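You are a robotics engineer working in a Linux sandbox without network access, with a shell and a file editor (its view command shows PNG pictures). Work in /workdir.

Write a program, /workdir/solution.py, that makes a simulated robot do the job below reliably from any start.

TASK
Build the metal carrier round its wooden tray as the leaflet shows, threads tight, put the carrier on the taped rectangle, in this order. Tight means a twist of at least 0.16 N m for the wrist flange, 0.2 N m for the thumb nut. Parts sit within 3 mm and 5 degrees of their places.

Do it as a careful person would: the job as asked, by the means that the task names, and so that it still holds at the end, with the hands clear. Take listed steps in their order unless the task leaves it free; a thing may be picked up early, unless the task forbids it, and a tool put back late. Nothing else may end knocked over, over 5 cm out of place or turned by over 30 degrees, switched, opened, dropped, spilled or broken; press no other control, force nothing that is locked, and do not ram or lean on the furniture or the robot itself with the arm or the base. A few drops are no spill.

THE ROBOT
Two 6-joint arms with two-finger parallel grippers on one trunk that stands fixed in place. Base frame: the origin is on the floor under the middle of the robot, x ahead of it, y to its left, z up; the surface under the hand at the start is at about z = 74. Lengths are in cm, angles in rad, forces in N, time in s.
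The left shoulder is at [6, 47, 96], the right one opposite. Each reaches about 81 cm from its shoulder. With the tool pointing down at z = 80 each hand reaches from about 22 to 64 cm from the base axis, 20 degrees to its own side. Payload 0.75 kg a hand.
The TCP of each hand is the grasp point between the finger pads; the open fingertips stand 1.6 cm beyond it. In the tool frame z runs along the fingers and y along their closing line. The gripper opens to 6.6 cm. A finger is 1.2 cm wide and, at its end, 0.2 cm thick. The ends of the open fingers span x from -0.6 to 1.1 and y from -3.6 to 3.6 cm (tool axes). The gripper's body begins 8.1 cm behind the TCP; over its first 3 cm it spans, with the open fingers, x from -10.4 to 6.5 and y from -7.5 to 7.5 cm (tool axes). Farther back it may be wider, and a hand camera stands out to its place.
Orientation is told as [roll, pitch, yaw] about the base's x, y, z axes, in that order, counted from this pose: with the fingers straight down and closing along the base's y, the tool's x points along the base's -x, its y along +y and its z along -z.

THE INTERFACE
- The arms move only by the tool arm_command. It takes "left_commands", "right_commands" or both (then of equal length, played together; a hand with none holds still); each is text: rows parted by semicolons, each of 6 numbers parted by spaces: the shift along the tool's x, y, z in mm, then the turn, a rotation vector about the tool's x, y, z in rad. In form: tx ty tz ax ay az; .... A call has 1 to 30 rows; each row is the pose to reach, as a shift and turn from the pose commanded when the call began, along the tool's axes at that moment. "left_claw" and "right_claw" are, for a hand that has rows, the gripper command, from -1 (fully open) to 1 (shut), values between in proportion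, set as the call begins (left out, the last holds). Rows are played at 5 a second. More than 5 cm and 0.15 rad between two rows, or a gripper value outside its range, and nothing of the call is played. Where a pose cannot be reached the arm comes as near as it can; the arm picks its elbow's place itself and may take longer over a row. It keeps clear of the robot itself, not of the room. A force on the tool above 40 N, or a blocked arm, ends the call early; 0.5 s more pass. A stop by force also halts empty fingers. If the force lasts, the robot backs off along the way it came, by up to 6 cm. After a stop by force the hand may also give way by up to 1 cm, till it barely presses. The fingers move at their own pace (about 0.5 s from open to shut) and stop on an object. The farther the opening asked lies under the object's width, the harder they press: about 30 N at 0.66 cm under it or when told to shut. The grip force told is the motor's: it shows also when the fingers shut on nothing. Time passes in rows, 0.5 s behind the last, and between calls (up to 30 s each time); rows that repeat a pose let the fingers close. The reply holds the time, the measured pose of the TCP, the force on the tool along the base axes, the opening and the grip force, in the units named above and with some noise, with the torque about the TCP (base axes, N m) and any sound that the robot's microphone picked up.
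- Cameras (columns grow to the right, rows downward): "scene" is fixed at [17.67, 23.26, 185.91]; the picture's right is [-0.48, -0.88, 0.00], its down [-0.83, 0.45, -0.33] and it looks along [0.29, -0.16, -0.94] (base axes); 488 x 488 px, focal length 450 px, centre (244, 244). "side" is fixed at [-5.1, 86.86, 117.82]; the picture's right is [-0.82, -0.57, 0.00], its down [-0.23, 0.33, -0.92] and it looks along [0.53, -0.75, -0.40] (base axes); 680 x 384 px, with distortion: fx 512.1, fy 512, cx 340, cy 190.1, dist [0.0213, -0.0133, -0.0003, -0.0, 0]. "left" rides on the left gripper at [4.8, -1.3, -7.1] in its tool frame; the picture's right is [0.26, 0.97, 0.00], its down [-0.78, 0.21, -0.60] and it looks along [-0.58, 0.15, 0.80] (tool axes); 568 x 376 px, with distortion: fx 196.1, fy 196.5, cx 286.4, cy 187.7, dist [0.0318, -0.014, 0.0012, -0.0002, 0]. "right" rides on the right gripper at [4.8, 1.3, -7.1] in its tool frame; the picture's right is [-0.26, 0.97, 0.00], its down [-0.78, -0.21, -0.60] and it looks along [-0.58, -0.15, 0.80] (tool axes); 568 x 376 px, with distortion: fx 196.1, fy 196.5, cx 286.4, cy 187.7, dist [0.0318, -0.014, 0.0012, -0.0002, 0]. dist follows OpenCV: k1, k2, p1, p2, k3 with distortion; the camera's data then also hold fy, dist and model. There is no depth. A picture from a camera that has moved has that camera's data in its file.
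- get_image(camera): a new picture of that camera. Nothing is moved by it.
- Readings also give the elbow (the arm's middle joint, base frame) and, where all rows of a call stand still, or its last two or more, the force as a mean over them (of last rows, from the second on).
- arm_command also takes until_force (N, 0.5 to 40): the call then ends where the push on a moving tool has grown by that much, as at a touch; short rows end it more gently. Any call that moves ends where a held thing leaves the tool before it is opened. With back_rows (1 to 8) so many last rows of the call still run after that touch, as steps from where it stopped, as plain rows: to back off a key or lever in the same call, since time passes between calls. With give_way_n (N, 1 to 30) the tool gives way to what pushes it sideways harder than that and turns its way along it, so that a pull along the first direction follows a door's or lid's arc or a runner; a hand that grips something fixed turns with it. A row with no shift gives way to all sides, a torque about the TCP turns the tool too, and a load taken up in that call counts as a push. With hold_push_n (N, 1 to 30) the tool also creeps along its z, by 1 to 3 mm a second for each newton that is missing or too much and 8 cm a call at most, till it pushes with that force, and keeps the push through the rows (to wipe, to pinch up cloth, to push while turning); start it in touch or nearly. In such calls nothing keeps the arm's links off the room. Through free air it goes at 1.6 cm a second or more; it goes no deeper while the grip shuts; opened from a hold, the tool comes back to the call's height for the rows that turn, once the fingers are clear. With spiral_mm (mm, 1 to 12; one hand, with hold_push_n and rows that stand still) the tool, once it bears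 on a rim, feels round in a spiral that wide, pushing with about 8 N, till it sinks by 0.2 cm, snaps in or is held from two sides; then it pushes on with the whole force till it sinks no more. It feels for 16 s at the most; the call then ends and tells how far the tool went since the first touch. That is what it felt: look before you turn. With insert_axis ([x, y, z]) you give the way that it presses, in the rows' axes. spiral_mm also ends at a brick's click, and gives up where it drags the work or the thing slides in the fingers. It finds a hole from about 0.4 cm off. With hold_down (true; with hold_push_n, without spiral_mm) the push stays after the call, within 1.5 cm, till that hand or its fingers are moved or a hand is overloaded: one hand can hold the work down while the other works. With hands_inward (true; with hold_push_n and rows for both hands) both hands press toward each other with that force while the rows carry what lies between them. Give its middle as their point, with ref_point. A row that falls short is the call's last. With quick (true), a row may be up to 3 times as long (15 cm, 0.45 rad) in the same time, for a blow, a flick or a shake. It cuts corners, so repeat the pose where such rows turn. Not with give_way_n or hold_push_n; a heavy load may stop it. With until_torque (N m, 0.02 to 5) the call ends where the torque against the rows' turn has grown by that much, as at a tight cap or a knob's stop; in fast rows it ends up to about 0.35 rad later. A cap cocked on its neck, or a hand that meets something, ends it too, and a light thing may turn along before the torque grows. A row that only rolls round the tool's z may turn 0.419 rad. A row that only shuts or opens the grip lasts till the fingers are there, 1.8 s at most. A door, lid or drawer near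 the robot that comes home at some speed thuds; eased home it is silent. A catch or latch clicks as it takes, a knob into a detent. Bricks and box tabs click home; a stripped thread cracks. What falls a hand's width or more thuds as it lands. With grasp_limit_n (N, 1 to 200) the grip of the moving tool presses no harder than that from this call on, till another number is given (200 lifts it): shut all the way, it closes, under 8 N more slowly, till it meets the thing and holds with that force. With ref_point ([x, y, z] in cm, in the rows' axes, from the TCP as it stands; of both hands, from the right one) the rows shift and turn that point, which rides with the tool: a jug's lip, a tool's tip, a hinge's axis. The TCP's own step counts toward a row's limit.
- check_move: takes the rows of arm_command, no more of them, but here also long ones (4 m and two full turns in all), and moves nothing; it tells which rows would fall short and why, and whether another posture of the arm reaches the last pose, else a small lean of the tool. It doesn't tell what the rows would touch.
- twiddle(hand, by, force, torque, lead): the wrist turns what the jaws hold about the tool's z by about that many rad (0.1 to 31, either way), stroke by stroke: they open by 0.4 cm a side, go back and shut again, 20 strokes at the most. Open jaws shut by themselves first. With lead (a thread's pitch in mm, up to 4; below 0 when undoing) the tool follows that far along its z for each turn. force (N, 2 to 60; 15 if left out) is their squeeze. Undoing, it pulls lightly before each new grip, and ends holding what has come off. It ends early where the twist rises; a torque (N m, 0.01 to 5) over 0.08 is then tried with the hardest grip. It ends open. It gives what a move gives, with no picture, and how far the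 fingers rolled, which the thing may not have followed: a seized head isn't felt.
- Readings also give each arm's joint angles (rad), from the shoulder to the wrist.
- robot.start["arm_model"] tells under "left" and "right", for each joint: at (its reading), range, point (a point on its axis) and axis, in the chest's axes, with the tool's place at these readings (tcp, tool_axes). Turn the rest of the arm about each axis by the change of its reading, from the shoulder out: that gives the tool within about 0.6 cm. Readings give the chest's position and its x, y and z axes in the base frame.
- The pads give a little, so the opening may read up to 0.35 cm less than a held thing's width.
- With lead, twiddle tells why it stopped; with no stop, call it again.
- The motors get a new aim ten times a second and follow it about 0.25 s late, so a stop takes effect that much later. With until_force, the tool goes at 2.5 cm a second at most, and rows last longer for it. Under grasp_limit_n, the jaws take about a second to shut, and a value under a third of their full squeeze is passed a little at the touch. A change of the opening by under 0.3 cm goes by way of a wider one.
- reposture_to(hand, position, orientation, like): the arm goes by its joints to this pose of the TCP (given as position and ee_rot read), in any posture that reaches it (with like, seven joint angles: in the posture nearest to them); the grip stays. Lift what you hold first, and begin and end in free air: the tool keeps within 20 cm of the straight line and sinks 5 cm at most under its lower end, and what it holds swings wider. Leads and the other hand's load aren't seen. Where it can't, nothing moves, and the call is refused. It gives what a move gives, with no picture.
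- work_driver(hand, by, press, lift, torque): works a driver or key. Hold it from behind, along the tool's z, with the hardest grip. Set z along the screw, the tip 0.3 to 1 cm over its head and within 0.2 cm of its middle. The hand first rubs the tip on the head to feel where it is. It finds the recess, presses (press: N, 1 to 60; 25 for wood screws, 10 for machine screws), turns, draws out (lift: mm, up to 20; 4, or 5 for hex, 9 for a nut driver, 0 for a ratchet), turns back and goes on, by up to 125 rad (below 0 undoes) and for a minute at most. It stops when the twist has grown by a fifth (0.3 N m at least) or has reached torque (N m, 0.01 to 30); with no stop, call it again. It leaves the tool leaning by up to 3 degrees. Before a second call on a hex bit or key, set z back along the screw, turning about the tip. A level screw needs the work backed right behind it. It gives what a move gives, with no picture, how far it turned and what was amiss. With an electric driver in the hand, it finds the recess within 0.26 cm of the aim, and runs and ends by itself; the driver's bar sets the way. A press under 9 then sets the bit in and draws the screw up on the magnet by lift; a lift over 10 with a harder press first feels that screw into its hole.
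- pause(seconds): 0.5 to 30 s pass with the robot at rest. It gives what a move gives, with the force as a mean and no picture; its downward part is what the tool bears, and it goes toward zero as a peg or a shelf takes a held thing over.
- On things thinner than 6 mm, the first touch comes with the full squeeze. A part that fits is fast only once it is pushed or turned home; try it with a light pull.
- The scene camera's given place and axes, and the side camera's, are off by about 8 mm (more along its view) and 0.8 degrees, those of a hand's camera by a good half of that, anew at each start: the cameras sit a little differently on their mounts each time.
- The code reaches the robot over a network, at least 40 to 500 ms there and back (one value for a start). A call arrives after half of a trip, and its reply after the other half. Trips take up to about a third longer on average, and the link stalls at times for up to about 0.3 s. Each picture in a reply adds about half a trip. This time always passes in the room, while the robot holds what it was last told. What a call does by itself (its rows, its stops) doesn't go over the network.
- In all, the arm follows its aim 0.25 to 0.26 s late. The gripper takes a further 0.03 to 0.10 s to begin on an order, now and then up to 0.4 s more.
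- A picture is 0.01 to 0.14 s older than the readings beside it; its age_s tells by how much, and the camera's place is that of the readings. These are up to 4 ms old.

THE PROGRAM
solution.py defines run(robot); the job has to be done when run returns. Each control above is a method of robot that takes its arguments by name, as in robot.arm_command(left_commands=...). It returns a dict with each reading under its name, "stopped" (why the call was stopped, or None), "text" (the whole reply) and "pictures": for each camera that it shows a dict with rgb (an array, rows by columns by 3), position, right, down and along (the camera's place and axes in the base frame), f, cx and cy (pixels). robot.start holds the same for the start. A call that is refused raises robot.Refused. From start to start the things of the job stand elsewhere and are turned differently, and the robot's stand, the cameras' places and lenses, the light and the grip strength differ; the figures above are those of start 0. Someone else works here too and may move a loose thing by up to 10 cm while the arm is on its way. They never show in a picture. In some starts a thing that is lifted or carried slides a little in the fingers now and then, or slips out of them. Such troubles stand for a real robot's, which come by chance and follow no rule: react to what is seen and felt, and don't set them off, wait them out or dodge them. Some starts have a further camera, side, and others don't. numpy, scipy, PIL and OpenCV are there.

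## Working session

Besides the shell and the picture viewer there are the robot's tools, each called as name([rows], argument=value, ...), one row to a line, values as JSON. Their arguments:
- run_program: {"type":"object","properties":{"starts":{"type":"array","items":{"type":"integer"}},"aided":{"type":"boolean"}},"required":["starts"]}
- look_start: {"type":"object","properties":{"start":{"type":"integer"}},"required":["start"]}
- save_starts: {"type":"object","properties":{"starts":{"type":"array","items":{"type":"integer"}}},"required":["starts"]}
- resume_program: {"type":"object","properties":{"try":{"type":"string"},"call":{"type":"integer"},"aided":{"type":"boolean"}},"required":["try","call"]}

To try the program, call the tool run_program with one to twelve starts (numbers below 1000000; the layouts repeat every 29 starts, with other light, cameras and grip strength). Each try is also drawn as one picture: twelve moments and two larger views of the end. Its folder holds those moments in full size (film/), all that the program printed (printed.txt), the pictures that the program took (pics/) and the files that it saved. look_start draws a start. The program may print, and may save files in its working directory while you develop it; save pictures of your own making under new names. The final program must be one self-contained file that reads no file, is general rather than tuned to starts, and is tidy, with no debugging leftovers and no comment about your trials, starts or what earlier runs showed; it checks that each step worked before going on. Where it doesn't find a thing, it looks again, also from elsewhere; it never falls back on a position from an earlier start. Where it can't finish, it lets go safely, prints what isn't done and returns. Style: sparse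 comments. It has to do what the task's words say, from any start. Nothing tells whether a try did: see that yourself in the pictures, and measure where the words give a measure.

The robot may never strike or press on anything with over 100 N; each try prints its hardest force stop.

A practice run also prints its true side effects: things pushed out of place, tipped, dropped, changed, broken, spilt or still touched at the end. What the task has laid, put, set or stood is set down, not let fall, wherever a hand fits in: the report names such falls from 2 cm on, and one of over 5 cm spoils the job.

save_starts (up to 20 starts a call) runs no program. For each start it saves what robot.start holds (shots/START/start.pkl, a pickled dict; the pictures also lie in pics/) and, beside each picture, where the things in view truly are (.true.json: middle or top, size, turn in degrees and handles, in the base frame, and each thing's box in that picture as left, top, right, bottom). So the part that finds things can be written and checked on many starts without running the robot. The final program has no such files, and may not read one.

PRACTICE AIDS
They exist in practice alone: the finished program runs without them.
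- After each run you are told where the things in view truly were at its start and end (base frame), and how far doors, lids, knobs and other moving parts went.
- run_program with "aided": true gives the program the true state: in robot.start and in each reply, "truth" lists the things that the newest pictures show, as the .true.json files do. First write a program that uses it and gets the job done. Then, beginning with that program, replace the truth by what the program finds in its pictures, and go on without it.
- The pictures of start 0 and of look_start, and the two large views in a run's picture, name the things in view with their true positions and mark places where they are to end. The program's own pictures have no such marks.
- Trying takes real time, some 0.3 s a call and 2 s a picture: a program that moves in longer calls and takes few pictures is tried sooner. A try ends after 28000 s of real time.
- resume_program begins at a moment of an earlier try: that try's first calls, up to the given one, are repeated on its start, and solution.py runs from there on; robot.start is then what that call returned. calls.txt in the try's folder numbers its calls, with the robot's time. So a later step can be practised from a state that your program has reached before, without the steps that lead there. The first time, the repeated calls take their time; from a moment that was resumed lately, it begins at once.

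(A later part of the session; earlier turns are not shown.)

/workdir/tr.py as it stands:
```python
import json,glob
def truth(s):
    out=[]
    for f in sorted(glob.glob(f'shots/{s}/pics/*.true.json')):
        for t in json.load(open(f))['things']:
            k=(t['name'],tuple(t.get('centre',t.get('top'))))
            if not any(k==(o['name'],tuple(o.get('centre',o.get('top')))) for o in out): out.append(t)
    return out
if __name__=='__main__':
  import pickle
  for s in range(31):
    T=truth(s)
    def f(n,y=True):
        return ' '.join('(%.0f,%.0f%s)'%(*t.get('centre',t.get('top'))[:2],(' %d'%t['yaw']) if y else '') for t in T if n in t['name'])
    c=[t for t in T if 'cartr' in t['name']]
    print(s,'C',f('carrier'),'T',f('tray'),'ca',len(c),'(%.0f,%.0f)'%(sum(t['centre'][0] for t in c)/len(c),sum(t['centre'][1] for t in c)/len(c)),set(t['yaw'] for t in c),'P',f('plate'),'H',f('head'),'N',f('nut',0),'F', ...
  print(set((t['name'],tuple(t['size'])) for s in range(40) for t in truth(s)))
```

```bash
mkdir -p /workdir/src; cd /workdir; cat > src/kin0.py <<'E'
import numpy as np
from scipy.spatial.transform import Rotation as Rot
R0=np.diag([-1.,1,-1])
def rot(rpy): return Rot.from_euler('xyz',rpy).as_matrix()@R0
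def rv(w): return Rot.from_rotvec(w).as_matrix()
def Rz(a): return rv([0,0,a])
def Ry(a): return rv([0,a,0])
def Rx(a): return rv([a,0,0])
L1=np.hypot(30,6); A1=np.arctan2(6,30); L2=30.; L3=19.98
SH={'left':np.array([6,47,96.]),'right':np.array([6,-47,96.])}
def fk(h,q):
    s=-1 if h=='left' else 1
    R=Rz(s*q[0])@Ry(q[1]+A1); e=SH[h]+R@[0,0,L1]
    R=R@Ry(q[3]-0.196); w=e+R@[0,0,L2]
    R=R@Rz(s*q[4])@Ry(q[5])@Rz(s*q[6])
    return w+R@[0,0,L3],R,e,w
E
python3 - <<'E'
import sys; sys.path.insert(0,'src')
from kin0 import *
import pickle
np.set_printoptions(precision=4,suppress=True)
for s in (0,7,15):
  st=pickle.load(open(f'shots/{s}/start.pkl','rb'))
  for h in('left','right'):
    m=st['arm_model'][h]; q=m['at']
    p,R,e,w=fk(h,q)
    P=np.array(m['point'])+[0,0,96]
    print(h,q,p-np.array(m['tcp'])-[0,0,96],e-P[3],w-P[5],Rot.from_matrix(R.T@np.array(m['tool_axes']).T).as_rotvec(),Rot.from_matrix(R.T@np.array(m['tool_axes'])).as_rotvec())
    print('  ',np.linalg.norm(P[3]-P[1]),np.linalg.norm(P[5]-P[3]),np.linalg.norm(P[5]-m['tcp']-np.array([0,0,96])), np.arctan2(np.hypot(*(P[3]-P[1])[:2]),(P[3]-P[1])[2])-q[1],np.arctan2(np.hypot(*(P[5]-P[3])[:2]),(P[5]-P[3])[2])-q[1]-q[3])
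    c=st['pictures'][h]; Rt=rot(st[h+'_ee_rot']); print('   cam',Rt.T@(c['position']-st[h+'_position']),Rt.T@c['right'],Rt.T@c['along'],c['cx'],c['cy'],c['fy'],c['dist'])
E
```

```text
left [0.69918, 0.09338, 0.0, 1.44548, 0.00227, 1.6153, 0.69796] [ 0.0009 -0.0189 -0.0521] [ 0.0332 -0.0251 -0.0002] [ 0.0336 -0.0338 -0.0441] [ 0.0008 -0.0018 -0.0008] [ 0.0008 -0.0224 -0.0008]
   30.582395262634353 29.99546965793335 19.971527232537824 0.1960927203818868 -7.397262809849536e-05
   cam [ 4.9104 -1.2809 -7.0204] [ 0.2558  0.9667 -0.0004] [-0.5758  0.1527  0.8032] 286.4 187.7 196.5 [ 0.0318 -0.014   0.0012 -0.0002  0.    ]
right [0.96237, 0.55973, 0.0, 1.08455, -0.00017, 1.51146, 0.96098] [-0.0048  0.003  -0.0757] [ 0.0206  0.0323 -0.0238] [ 0.0199  0.0298 -0.0681] [-0.0012 -0.0016  0.0008] [-0.0012 -0.0158  0.0008]
   30.58515653057869 29.99920832288746 19.97188774252449 0.1959519750664822 -8.251141623749625e-05
   cam [ 4.7996  1.2151 -7.0817] [-0.2552  0.967  -0.0009] [-0.576  -0.1513  0.8033] 286.4 187.7 196.5 [ 0.0318 -0.014   0.0012 -0.0002  0.    ]
left [-0.74526, 0.03875, 0.0, 1.5324, -0.00017, 1.60658, -0.74508] [ 0.0043  0.013  -0.0434] [ 0.0303  0.0341 -0.005 ] [ 0.0276  0.0289 -0.0474] [-0.0009 -0.0018 -0.0007] [-0.0009 -0.0536 -0.0001]
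   30.588360531417827 30.005417844116085 19.98304030922222 0.19591550488924425 -2.0400052998859053e-05
   cam [ 4.8656 -1.2066 -7.0479] [ 0.2574  0.9663 -0.0009] [-0.5762  0.1541  0.8027] 286.4 187.7 196.5 [ 0.0318 -0.014   0.0012 -0.0002  0.    ]
right [0.8882, 0.1967, 0.0, 1.37253, -0.00052, 1.58441, 0.88593] [ 0.0033  0.0084 -0.0542] [ 0.0303  0.0352 -0.0111] [ 0.0346  0.0333 -0.056 ] [-0.0011 -0.0018  0.0007] [-0.001  -0.0144  0.0008]
   30.586572217232845 29.99878830886341 19.981326282306693 0.19585450606005592 -0.00010040796236276961
   cam [ 4.8571  1.2216 -7.1   ] [-0.2557  0.9667 -0.0012] [-0.5769 -0.1515  0.8026] 286.4 187.7 196.5 [ 0.0318 -0.014   0.0012 -0.0002  0.    ]
left [-0.50929, 0.09372, 0.0, 1.83591, 0.0, 1.24843, -0.50999] [-0.002   0.0005 -0.0435] [ 0.0367  0.0213 -0.0032] [ 0.0283  0.0092 -0.0378] [-0.0007 -0.002  -0.0008] [-0.0007 -0.0642 -0.0003]
   30.584973434678673 30.000199999333333 19.973184523255167 0.19603560970057096 0.0001586692932140643
   cam [ 4.7207 -1.3096 -7.0258] [0.2559 0.9668 0.0012] [-0.5777  0.152   0.8019] 286.4 187.7 196.5 [ 0.0318 -0.014   0.0012 -0.0002  0.    ]
right [0.33441, 0.17488, 0.0, 1.55579, 0.00052, 1.42052, 0.33423] [ 0.0013 -0.0014 -0.0574] [ 0.0417  0.0124 -0.0115] [ 0.0321  0.011  -0.0487] [-0.0004 -0.0022  0.0008] [-0.0004 -0.019   0.0008]
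   30.589060135937494 30.003453134597695 19.970873791599605 0.19593433850297462 0.00012307409829626081
   cam [ 4.764   1.3116 -7.0927] [-0.2566  0.9665 -0.0014] [-0.5778 -0.1523  0.8017] 286.4 187.7 196.5 [ 0.0318 -0.014   0.0012 -0.0002  0.    ]
```

```bash
cd /workdir
cat > src/base0.py <<'E'
import numpy as np, time, pickle
from scipy.spatial.transform import Rotation as Rot
np.set_printoptions(precision=3,suppress=True,linewidth=200)
R0=np.diag([-1.,1,-1])
def rot(rpy): return Rot.from_euler('xyz',rpy).as_matrix()@R0
def rv(w): return Rot.from_rotvec(w).as_matrix()
def logr(R): return Rot.from_matrix(R).as_rotvec()
def Rz(a): return rv([0,0,a])
def Ry(a): return rv([0,a,0])
def Rx(a): return rv([a,0,0])
L1=30.59; A1=0.196; L2=30.; L3=19.98
SH={'left':np.array([6,47,96.]),'right':np.array([6,-47,96.])}
def fk(h,q):
    s=-1 if h=='left' else 1
    R=Rz(s*q[0])@Ry(q[1]+A1); e=SH[h]+R@[0,0,L1]
    R=R@Ry(q[3]-A1); w=e+R@[0,0,L2]
    R=R@Rz(s*q[4])@Ry(q[5])@Rz(s*q[6])
    return w+R@[0,0,L3],R
def ik(h,p,R):
    s=-1 if h=='left' else 1
    w=p-R[:,2]*L3-SH[h]; d=np.linalg.norm(w)
    if d>L1+L2-0.01: return None
    a=np.arctan2(w[1],w[0]); bend=np.arccos((d*d-L1*L1-L2*L2)/(2*L1*L2))
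    up=np.arctan2(np.hypot(w[0],w[1]),w[2])-np.arctan2(L2*np.sin(bend),L1+L2*np.cos(bend))
    M=(Rz(a)@Ry(up+bend)).T@R
    q5=np.arctan2(M[1,2],M[0,2]); q6=np.arccos(np.clip(M[2,2],-1,1)); q7=np.arctan2(M[2,1],-M[2,0])
    return np.array([s*a,up-A1,0,bend+A1,s*q5,q6,s*q7])
def reach(h,p,R): return np.linalg.norm(p-R[:,2]*L3-SH[h])
def tilted(yaw,tilt,az):
    return rv(tilt*np.array([np.sin(az),-np.cos(az),0]))@Rz(yaw)@R0
class Bot:
    def __init__(s,robot):
        s.robot=robot; s.r=robot.start; s.log=[]; s.pics=[]
        s.cmd={h:s.meas(h) for h in SH}
    def meas(s,h): return np.array(s.r[h+'_position']),rot(s.r[h+'_ee_rot'])
    def rows(s,h,poses,**k):
        p0,r0=s.cmd[h]
        txt=';'.join(' '.join('%.4f'%x for x in [*(r0.T@(p-p0)*10),*logr(r0.T@R)]) for p,R in poses)
        s.r=s.robot.arm_command(**{h+'_commands':txt},**k)
        s.cmd[h]=poses[-1]
        if 'now the measured' in s.r['text'] or 'out of reach' in s.r['text']:
            s.cmd[h]=s.meas(h); print('STOP',[l for l in s.r['text'].split('\n') if 'stopped' in l or 'reach' in l])
        s.log.append((h,poses[-1],k,{a:b for a,b in s.r.items() if a not in('pictures',)}))
        return s.r
    def go(s,h,p,R,step=3.,**k):
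        p0,r0=s.cmd[h]; p=np.array(p,float); w=logr(r0.T@R)
        n=int(max(np.linalg.norm(p-p0)/step,np.linalg.norm(w)/0.12))+1
        P=[(p0+(p-p0)*i/n,r0@rv(w*i/n)) for i in range(1,n+1)]
        worst=max(reach(h,*x) for x in P)
        if worst>58: print('skip far',p,worst); return None
        for i in range(0,n,30): r=s.rows(h,P[i:i+30],**k)
        return r
    def shot(s,c,tag=''):
        r=s.robot.get_image(camera=c); p=dict(r['pictures'][c]); p['tag']=tag; p['cam']=c; p['truth']=r.get('truth'); p['read']={a:b for a,b in s.r.items() if a not in('pictures','truth')}
        s.pics.append(p); return p
    def save(s):
        pickle.dump({'log':s.log,'pics':s.pics},open('data.pkl','wb'))
E
python3 - <<'E'
import sys; sys.path.insert(0,'src')
from base0 import *
st=pickle.load(open('shots/6/start.pkl','rb'));p=st['pictures']['scene']
for h in SH: print(ik(h,np.array(st[h+'_position']),rot(st[h+'_ee_rot'])),st[h+'_joint angles'])
print(ik('right',np.array([48.27, -9.06, 84.36]),rot([-0.032, -0.524, 0.314])),[0.827, 0.621, 0.0, 1.482, -0.473, 0.642, 0.846])
def ray(u,v): return p['along']+p['right']*(u-p['cx'])/p['f']+p['down']*(v-p['cy'])/p['f']
for u,v in [(208,167),(360,168)]:
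    d=ray(u,v); print(p['position']+d*(74-p['position'][2])/d[2])
for u,v in [(205,65),(374,67)]:
  for z in (95,98,100):
    d=ray(u,v); print(p['position']+d*(z-p['position'][2])/d[2])
from tr import truth
for t in truth(6): print(t['name'],t.get('centre'),t['yaw'],t.get('handles'))
E
```

```text
[ 0.946  0.498  0.     0.972 -0.001  1.689  0.946] [0.946, 0.497, 0.0, 0.972, 0.0, 1.688, 0.944]
[0.701 0.101 0.    1.436 0.001 1.617 0.701] [0.7, 0.101, 0.0, 1.436, 0.002, 1.618, 0.7]
[ 0.828  0.622  0.     1.483 -0.476  0.641  0.85 ] [0.827, 0.621, 0.0, 1.482, -0.473, 0.642, 0.846]
[67.065  4.908 74.   ]
[ 69.499 -38.106  74.   ]
[85.921  5.978 95.   ]
[83.807  5.599 98.   ]
[ 82.398   5.347 100.   ]
[ 88.097 -37.578  95.   ]
[ 85.93  -36.905  98.   ]
[ 84.486 -36.456 100.   ]
carrier [42.9, -10.8, 82.9] 93.0 [[42.9, -23.7, 79.4], [41.5, 2.0, 79.4]]
short wooden tray [34.5, 14.0, 75.1] -90.0 None
inert cartridge [30.7, 32.7, 75.4] -1.0 None
inert cartridge [34.1, 32.5, 75.4] -1.0 None
inert cartridge [37.5, 32.3, 75.4] -1.0 None
inert cartridge [40.9, 32.1, 75.4] -1.0 None
inert cartridge [44.3, 31.9, 75.4] -1.0 None
pierced side plate [57.3, 27.1, 82.5] 14.0 None
pierced side plate [62.2, 28.3, 82.5] 14.0 None
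air cylinder head [53.8, -43.6, 76.3] 117.0 None
thumb nut [25.3, 3.2, 74.7] 166.0 None
thumb nut [33.8, -32.5, 74.7] 84.0 None
wrist flange [52.5, 10.4, 75.8] -4.0 None
blue air coupler [59.3, -12.4, 75.4] 153.0 None
blue air coupler [29.2, -6.7, 75.4] 3.0 None
taped rectangle None -90.0 None
```

```bash
cd /workdir; cat > src/explore1.py <<'E'
def grid(x0,x1,y0,y1,z0,z1,d=1.5):
    g=[np.linspace(a,b,max(2,int((b-a)/d)+2)) for a,b in((x0,x1),(y0,y1),(z0,z1))]
    return np.stack(np.meshgrid(*g),-1).reshape(-1,3)
HAND=np.vstack([grid(-10.4,6.5,-7.5,7.5,-12,-8.1),grid(-5,5,-5,5,-24,-12),grid(3,7,-3,3,-9,-6)]+
   [grid(-0.6-.35*(1.6-z),1.1+.35*(1.6-z),*sorted([s*3.3,s*(3.6+.3*(1.6-z))]),z,z+.01) for z in np.linspace(-8,1.6,8) for s in(-1,1)])
def boxes(T):
    B=[]
    for t in T:
        if 'centre' not in t: continue
        c=np.array(t['centre']); R=Rz(np.radians(t['yaw'])); s=np.array(t['size'])
        if 'cartr' in t['name']: s=np.array([2,13.6,2.6])
        if t['name']=='carrier':
            B.append((np.r_[c[:2],75.2],R,np.array([27,20.2,2.6])/2))
            for k in(-1,1):
                B.append((c+R@[k*9.6,0.5,0],R,np.array([1,1.6,17.8])/2))
                B.append((np.r_[c[:2],77]+R@[k*12.9,0.5,0],R,np.array([1.4,9,6])/2))
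        else: B.append((c,R,s/2))
    return B
def clear(B,p,R):
    P=p+HAND@R.T; m=P[:,2].min()-74
    for c,Q,h in B:
        d=np.abs((P-c)@Q)-h; m=min(m,np.linalg.norm(np.maximum(d,0),axis=1).min())
    return m
def ok(h,p,R):
    q=ik(h,p,R)
    return q is not None and reach(h,p,R)<56.5 and abs(q[6])<2.9 and 0.3<q[5]<2.15 and abs(q[4])<1.5 and q[1]<1.15
def path_ok(b,B,h,p,R,m=1.5):
    p0,r0=b.cmd[h]; w=logr(r0.T@R)
    return all(ok(h,p0+(p-p0)*t,r0@rv(w*t)) and clear(B,p0+(p-p0)*t,r0@rv(w*t))>m for t in np.linspace(0.1,1,12))
def visit(b,B,h,p,R,tag):
    if not ok(h,p,R) or clear(B,p,R)<1.8: return False
    if not path_ok(b,B,h,p,R):
        home=(np.array([34,30 if h=='left' else -30,97.]),R0)
        def up(p,R):
            q=p.copy(); q[2]=max(q[2],96)
            while reach(h,q,R)>56: q[:2]+=0.02*(SH[h][:2]-q[:2])
            return q
        save=b.cmd[h]; good=True
        way=[(up(*save),save[1]),(up(p,R),R),(p,R)]
        for w in way:
            good&=path_ok(b,B,h,*w,1.0); b.cmd[h]=w
        b.cmd[h]=save
        if not good: print('no path',tag); return False
        for w in way[:2]: b.go(h,*w,step=4)
    b.go(h,p,R); b.shot(h,tag); return True
def run(robot):
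    b=Bot(robot); T=robot.start['truth']; B=boxes(T)
    if isinstance(T,dict): print(T)
    b.go('left',[30,40,98],R0)
    b.go('right',[35,-30,99],R0)
    h='right'
    b.go(h,[52,-30,100],tilted(0,1.0,0))
    for v in(0.75,0.47,0.18):
      for u in ((0.88,0.63,0.38,0.13) if v>.3 else (0.75,0.25))[::(-1 if v==.47 else 1)]:
        t=np.array([67,5,74])+u*np.array([2.5,-43,0])+v*np.array([16.5,.6,24])
        az=np.arctan2(t[1]+47,t[0]-6); R=tilted(az,1.15 if v>.3 else 1.0,az)
        d=5.5
        while reach(h,t-d*R[:,2]-R[:,0]*1.5,R)>56.5: d+=.25
        p=t-d*R[:,2]-R[:,0]*1.5
        print(u,v,d,p,clear(B,p,R))
        if clear(B,p,R)>1.5: b.go(h,p,R); b.shot(h,'leaf')
    b.go(h,[52,-35,100],tilted(0,1.0,0))
    b.go(h,[35,-30,98],R0)
    def views(h,c,tag,d,specs):
        az0=np.arctan2(*(c-SH[h])[1::-1])
        for yaw,tilt,daz in specs:
            for dd in(0,2,4):
                R=tilted(az0+yaw,tilt,az0+daz); p=c-(d+dd)*R[:,2]
                if visit(b,B,h,p,R,tag): break
    S=[(0,0,0),(1.2,0,0),(-1.2,0,0),(0,.6,0),(0,1.0,0)]
    get=lambda n:[t for t in T if n in t['name']]
    top=lambda t:np.r_[t['centre'][:2],t['foot_top_z'][1]]
    t=get('head')[0]; Q=Rz(np.radians(t['yaw']))
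    views(h,top(t),'head',5,S)
    for k in(-1,1): views(h,top(t)+Q@[k*6,0,-1],'head',4,[(0,0.1,0),(0,.9,0)])
    views(h,top([t for t in get('nut') if t['centre'][1]<0][0]),'nut',3.5,[(0,0,0),(0,.9,0)])
    t=get('carrier')[0]; Q=Rz(np.radians(t['yaw'])); c=np.r_[t['centre'][:2],74]
    views(h,c,'carrier',21,S[:4])
    views(h,c,'carrier',12,S)
    views(h,c+Q@[-9.6,0,18],'rod',4,[(0,0,0),(0,.9,0)])
    for k in(-1,1): views(h,c+Q@[-9,k*6,2],'slot',6,[(0,0,0),(k*.8,0.5,0),(0,.9,0)])
    b.go(h,b.cmd[h][0]*[1,1,0]+[0,0,97],b.cmd[h][1])
    b.go(h,[30,-40,98],R0)
    h='left'
    views(h,top(get('tray')[0]),'tray',9,S)
    views(h,top(get('cartr')[2]),'cartr',8,S)
    views(h,top(get('cartr')[0]),'cartr',3.5,S[:3])
    views(h,top(get('plate')[0])-[0,0,6],'plate',12,[(0,0.3,0),(0,.6,0),(0,1,0),(1.2,.4,0)])
    views(h,top(get('flange')[0]),'flange',4,[(0,.4,0),(0,.7,0),(0,1.1,0)])
    b.save()
E
cat src/base0.py src/explore1.py > solution.py
```

```text
(no output)
```

run_program(starts=[6], aided=true)

```text
start 6: the program ran to its end; ended at 153 s after 89 calls; force stops 0; side effects: none; picture: runs/004_start6/film.png
truly, at the start (base frame, cm): carrier middle [42.9, -10.8, 82.9], turned 93.0 degrees; short wooden tray middle [34.5, 14.0, 75.1], turned -90.0 degrees; inert cartridge middle [30.7, 32.7, 75.4], turned -1.0 degrees; inert cartridge middle [34.1, 32.5, 75.4], turned -1.0 degrees; inert cartridge middle [37.5, 32.3, 75.4], turned -1.0 degrees; inert cartridge middle [40.9, 32.1, 75.4], turned -1.0 degrees; inert cartridge middle [44.3, 31.9, 75.4], turned -1.0 degrees; pierced side plate middle [57.3, 27.1, 82.5], turned 14.0 degrees; pierced side plate middle [62.2, 28.3, 82.5], turned 14.0 degrees; air cylinder head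 middle [53.8, -43.6, 76.3], turned 117.0 degrees; thumb nut middle [25.3, 3.2, 74.7], turned 166.0 degrees; thumb nut middle [33.8, -32.5, 74.7], turned 84.0 degrees; wrist flange middle [52.5, 10.4, 75.8], turned -4.0 degrees; blue air coupler middle [59.3, -12.4, 75.4], turned 153.0 degrees; blue air coupler middle [29.2, -6.7, 75.4], turned 3.0 degrees; taped rectangle top [37.5, -43.5, 74.0], turned -90.0 degrees
truly, at the end (base frame, cm): carrier middle [42.9, -10.8, 82.9], turned 93.0 degrees; short wooden tray middle [34.5, 14.0, 75.1], turned -90.0 degrees; inert cartridge middle [30.7, 32.7, 75.4], turned -1.0 degrees; inert cartridge middle [34.1, 32.5, 75.4], turned -1.0 degrees; inert cartridge middle [37.5, 32.3, 75.4], turned -1.0 degrees; inert cartridge middle [40.9, 32.1, 75.4], turned -1.0 degrees; inert cartridge middle [44.3, 31.9, 75.4], turned -1.0 degrees; pierced side plate middle [57.3, 27.1, 82.5], turned 14.0 degrees; pierced side plate middle [62.2, 28.3, 82.5], turned 14.0 degrees; air cylinder head middle [53.8, -43.6, 76.3], turned 117.0 degrees; thumb nut middle [25.3, 3.2, 74.7], turned 166.0 degrees; thumb nut middle [33.8, -32.5, 74.7], turned 84.0 degrees; wrist flange middle [52.5, 10.4, 75.8], turned -4.0 degrees; blue air coupler middle [59.3, -12.4, 75.4], turned 153.0 degrees; blue air coupler middle [29.2, -6.7, 75.4], turned 3.0 degrees; taped rectangle top [37.5, -43.5, 74.0], turned -90.0 degrees
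0.88 0.75 5.5 [ 77.248 -33.227  95.616] 17.54584521881382
0.63 0.75 6.25 [ 76.127 -23.272  95.922] 13.489121883690276
0.38 0.75 10.25 [ 72.461 -14.711  97.556] 12.083710571570187
0.13 0.75 16.0 [67.893 -7.647 99.905] 13.435779772318625
0.13 0.47 10.25 [67.836 -5.204 90.836] 6.0876647336842655
0.38 0.47 5.5 [ 71.788 -13.078  88.896] 5.107561706312417
0.63 0.47 5.5 [ 72.181 -23.294  88.896] 7.538002727221553
0.88 0.47 5.5 [ 72.636 -33.437  88.896] 10.205361463239988
0.75 0.18 5.5 [ 68.19  -28.244  82.554] 5.537753848124424
0.25 0.18 5.5 [67.38  -7.701 82.554] 3.055386101040173
```

```bash
cd /workdir; ls runs/004_start6; python3 - <<'E'
import pickle,cv2,numpy as np
D=pickle.load(open('runs/004_start6/data.pkl','rb'))
print([(i,p['tag']) for i,p in enumerate(D['pics'])])
ims=[p['rgb'][:,:,::-1][::-1,::-1] for p in D['pics'] if p['tag']=='leaf']
ims=[cv2.resize(i[110:376,134:434],None,fx=1.6,fy=1.6,interpolation=cv2.INTER_CUBIC) for i in ims]
ims+= [ims[0]*0]*2
cv2.imwrite('v/a.png',np.vstack([np.hstack(ims[i*4:i*4+4]) for i in range(3)]))
E
```

```text
calls.txt
data.pkl
film
film.png
pics
printed.txt
solution.py
[(0, 'leaf'), (1, 'leaf'), (2, 'leaf'), (3, 'leaf'), (4, 'leaf'), (5, 'leaf'), (6, 'leaf'), (7, 'leaf'), (8, 'leaf'), (9, 'leaf'), (10, 'head'), (11, 'head'), (12, 'head'), (13, 'head'), (14, 'head'), (15, 'nut'), (16, 'carrier'), (17, 'carrier'), (18, 'carrier'), (19, 'carrier'), (20, 'carrier'), (21, 'carrier'), (22, 'carrier'), (23, 'rod'), (24, 'tray'), (25, 'tray'), (26, 'tray'), (27, 'cartr'), (28, 'cartr'), (29, 'cartr'), (30, 'cartr'), (31, 'cartr'), (32, 'cartr'), (33, 'plate'), (34, 'plate'), (35, 'plate'), (36, 'flange')]
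```

View /workdir/v/a.png

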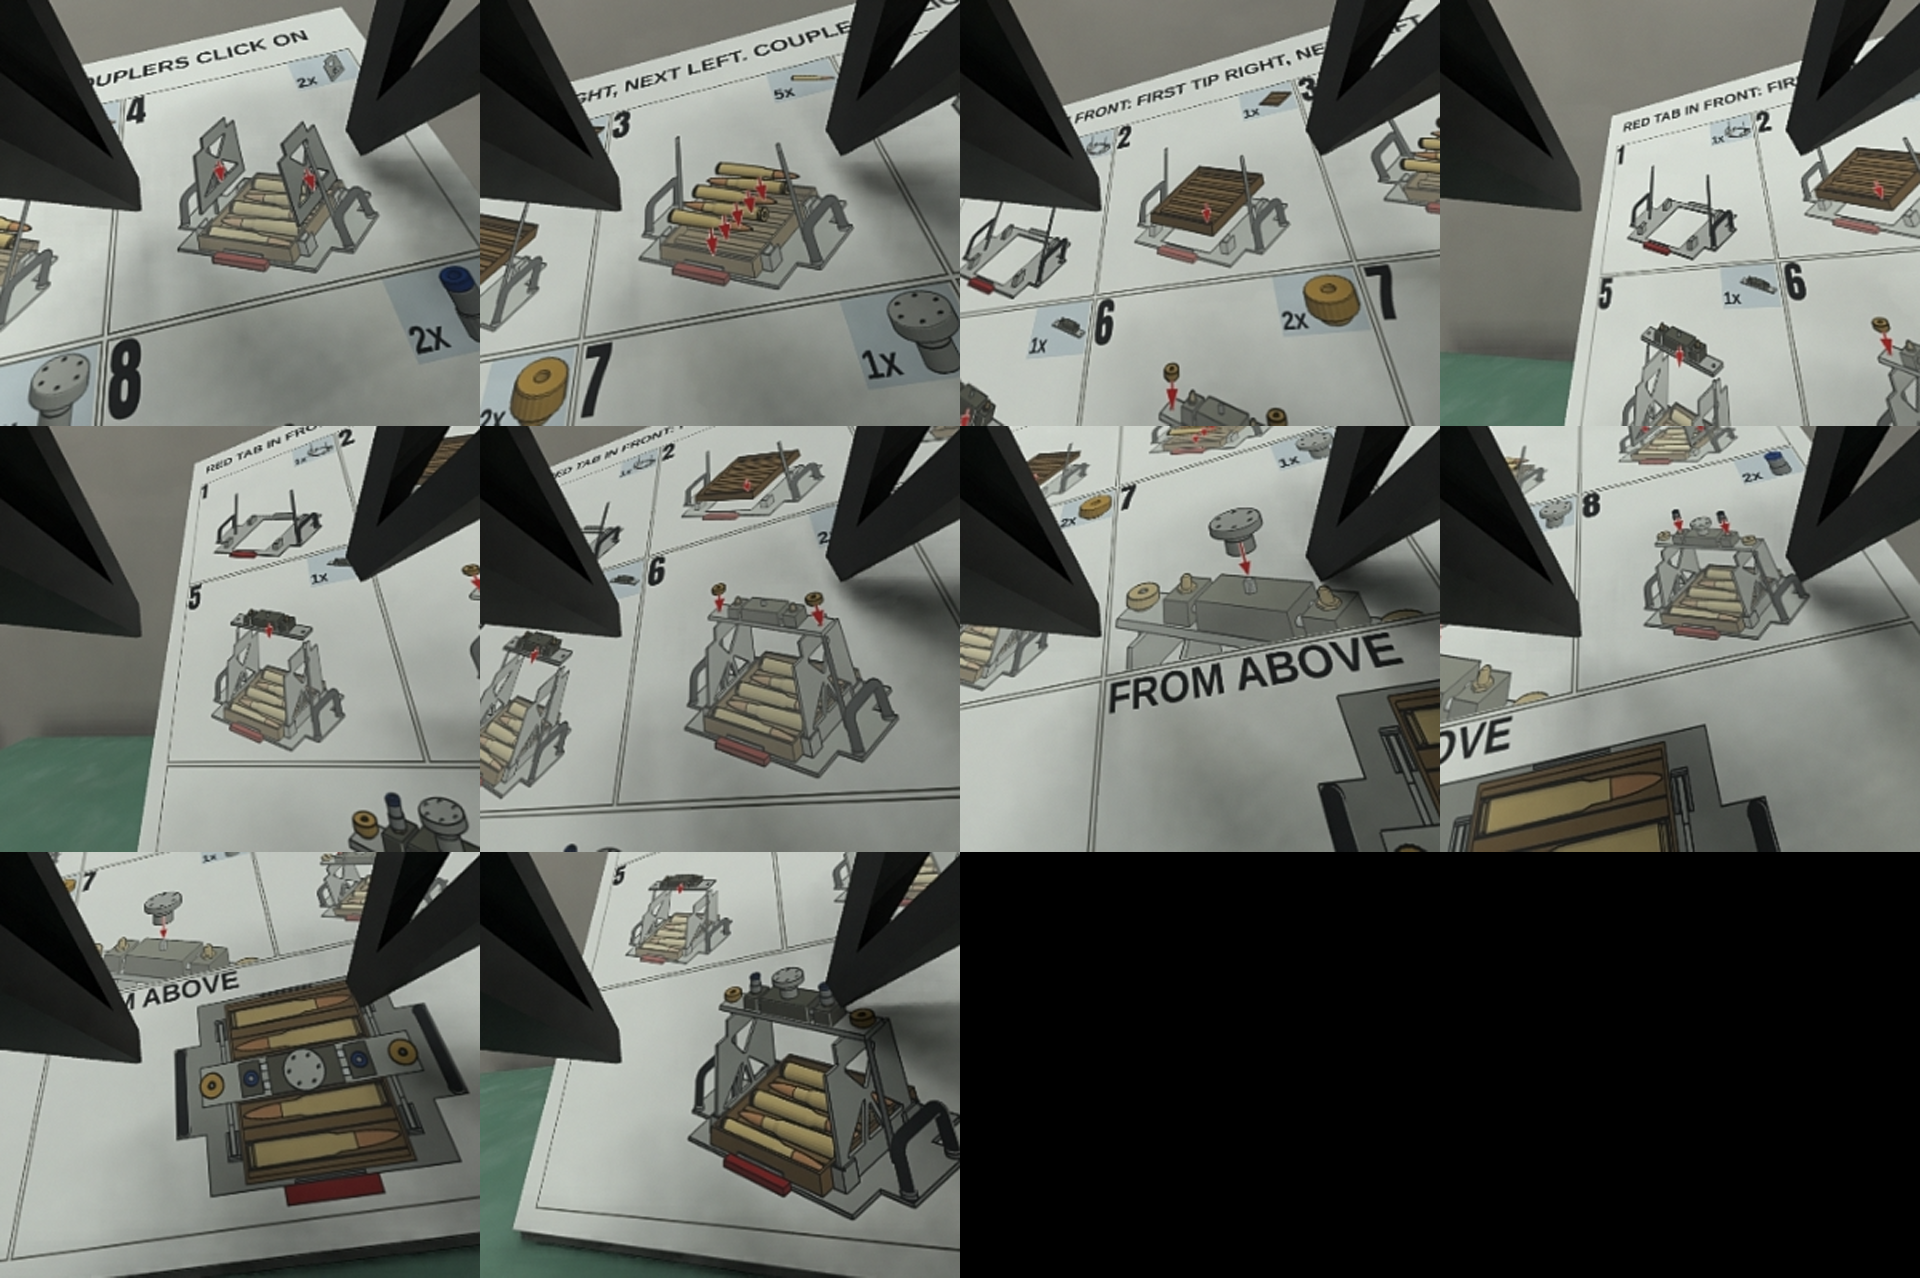

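```bash
cd /workdir; cat > mont.py <<'E'
import pickle,cv2,numpy as np,sys
def mont(ims,cols,out='v/a.png',s=1):
    ims=[cv2.resize(i,None,fx=s,fy=s,interpolation=cv2.INTER_CUBIC) if s!=1 else i for i in ims]
    H=max(i.shape[0] for i in ims);W=max(i.shape[1] for i in ims)
    ims=[cv2.copyMakeBorder(i,0,H-i.shape[0],0,W-i.shape[1],0) for i in ims]
    while len(ims)%cols: ims.append(ims[0]*0)
    cv2.imwrite(out,np.vstack([np.hstack(ims[i:i+cols]) for i in range(0,len(ims),cols)]))
def lab(im,t):
    im=np.ascontiguousarray(im); cv2.putText(im,str(t),(3,14),0,0.5,(0,255,255),1); return im
E
python3 - <<'E'
from mont import *
D=pickle.load(open('runs/004_start6/data.pkl','rb'))
P=D['pics']
mont([lab(P[i]['rgb'][:250,84:484,::-1],i) for i in range(10,24)],4,'v/a.png',1.2)
mont([lab(P[i]['rgb'][:300,84:484,::-1],i) for i in range(24,37)],4,'v/b.png',1.2)
E
```

```text
(no output)
```

View /workdir/v/a.png

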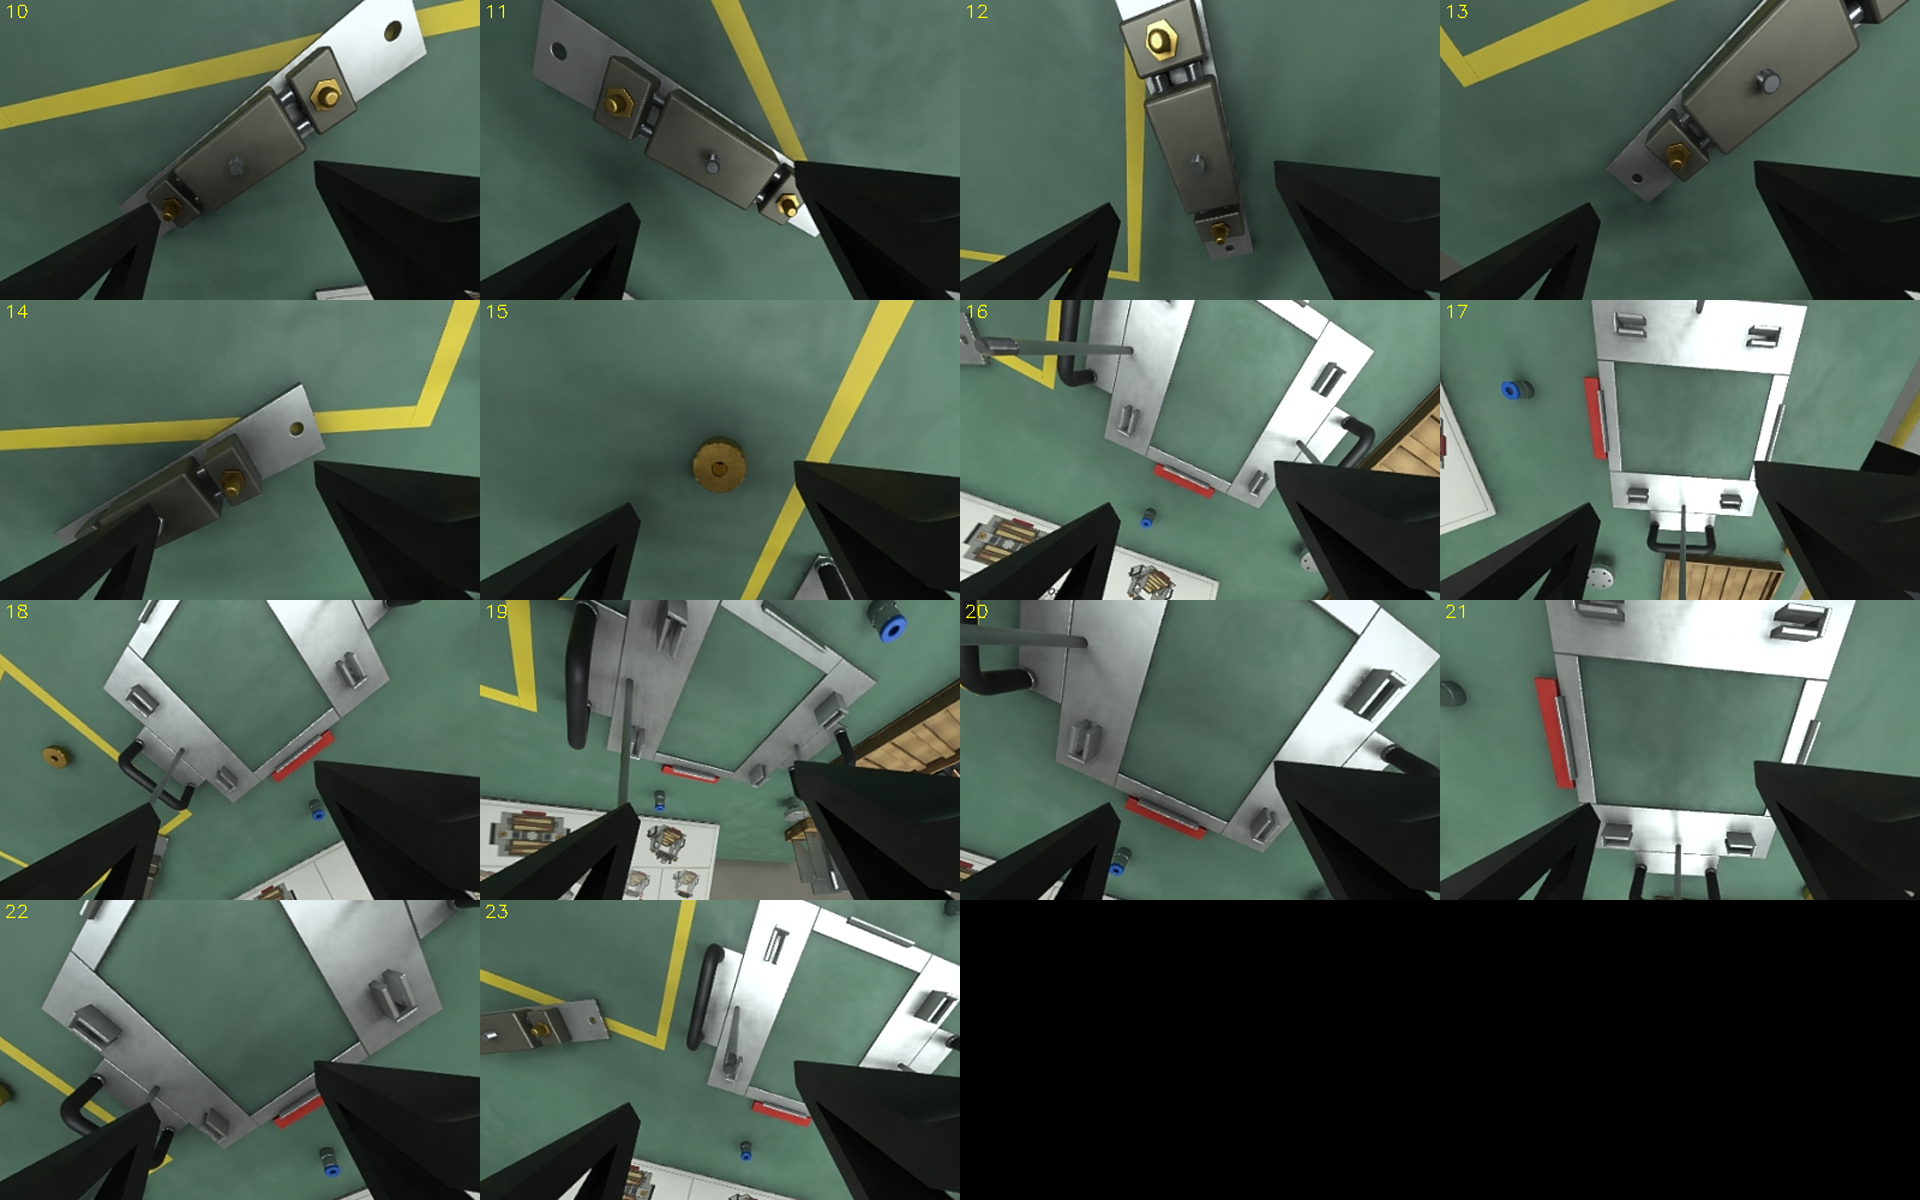

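View /workdir/v/b.png

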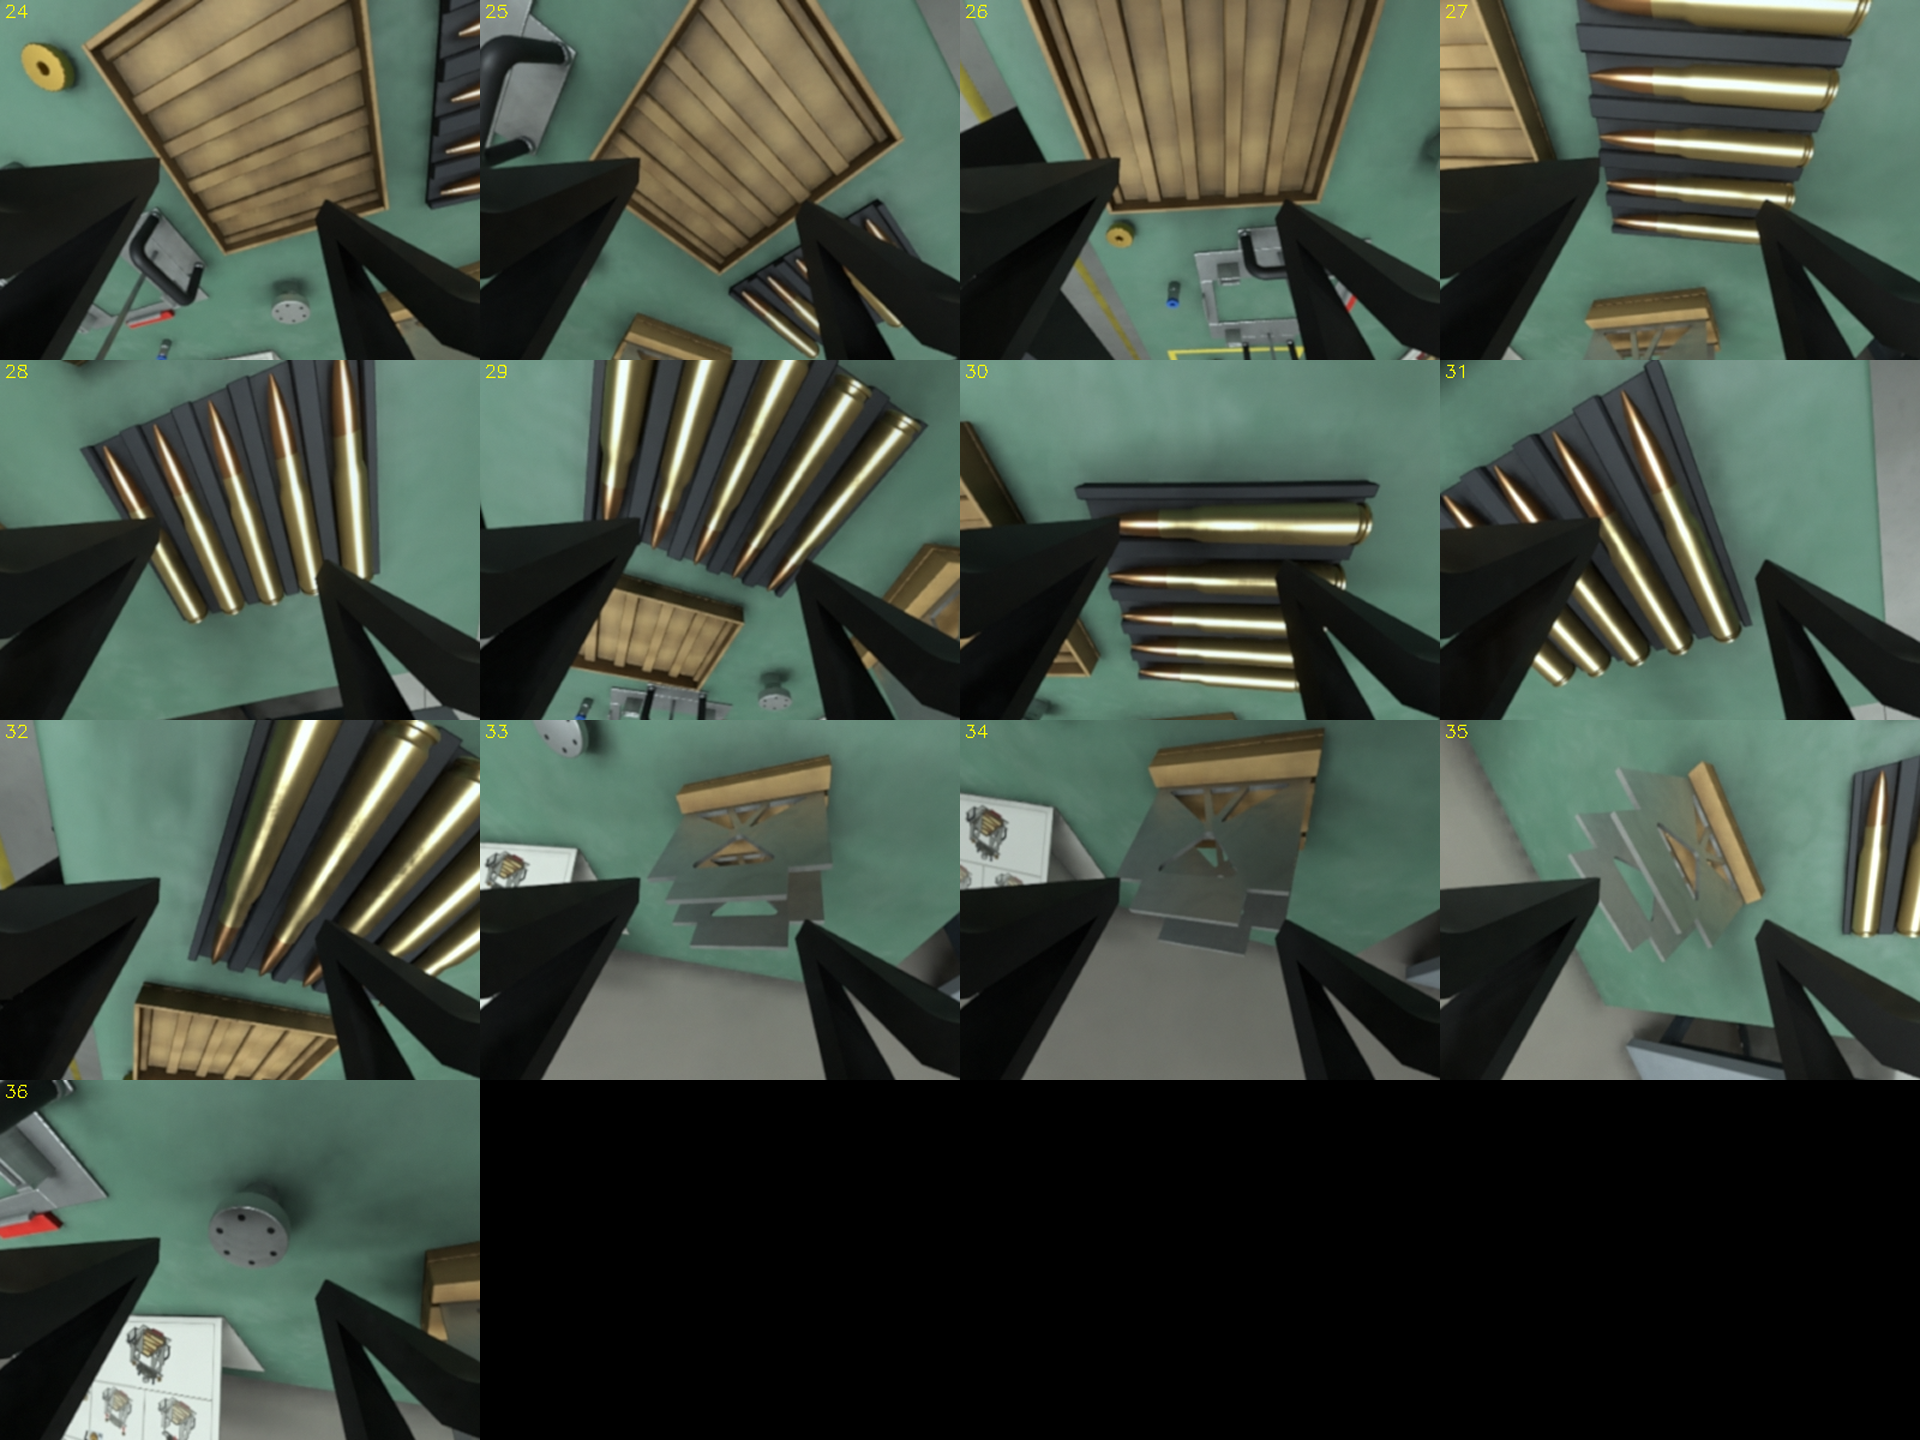

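```bash
cd /workdir; python3 - <<'E'
from mont import *
D=pickle.load(open('runs/004_start6/data.pkl','rb'))
P=D['pics']
def c(i,x,y,w=100,h=80): return cv2.resize(P[i]['rgb'][y:y+h,x:x+w,::-1],(600,480),interpolation=cv2.INTER_CUBIC)
mont([c(20,380,40),c(21,330,0),c(22,350,40),c(20,200,140,110,88),c(19,150,0,120,96),c(21,340,70,110,88),c(16,84,5),c(12,200,0,120,96),c(10,300,30,120,96)],3)
E
```

```text
(no output)
```

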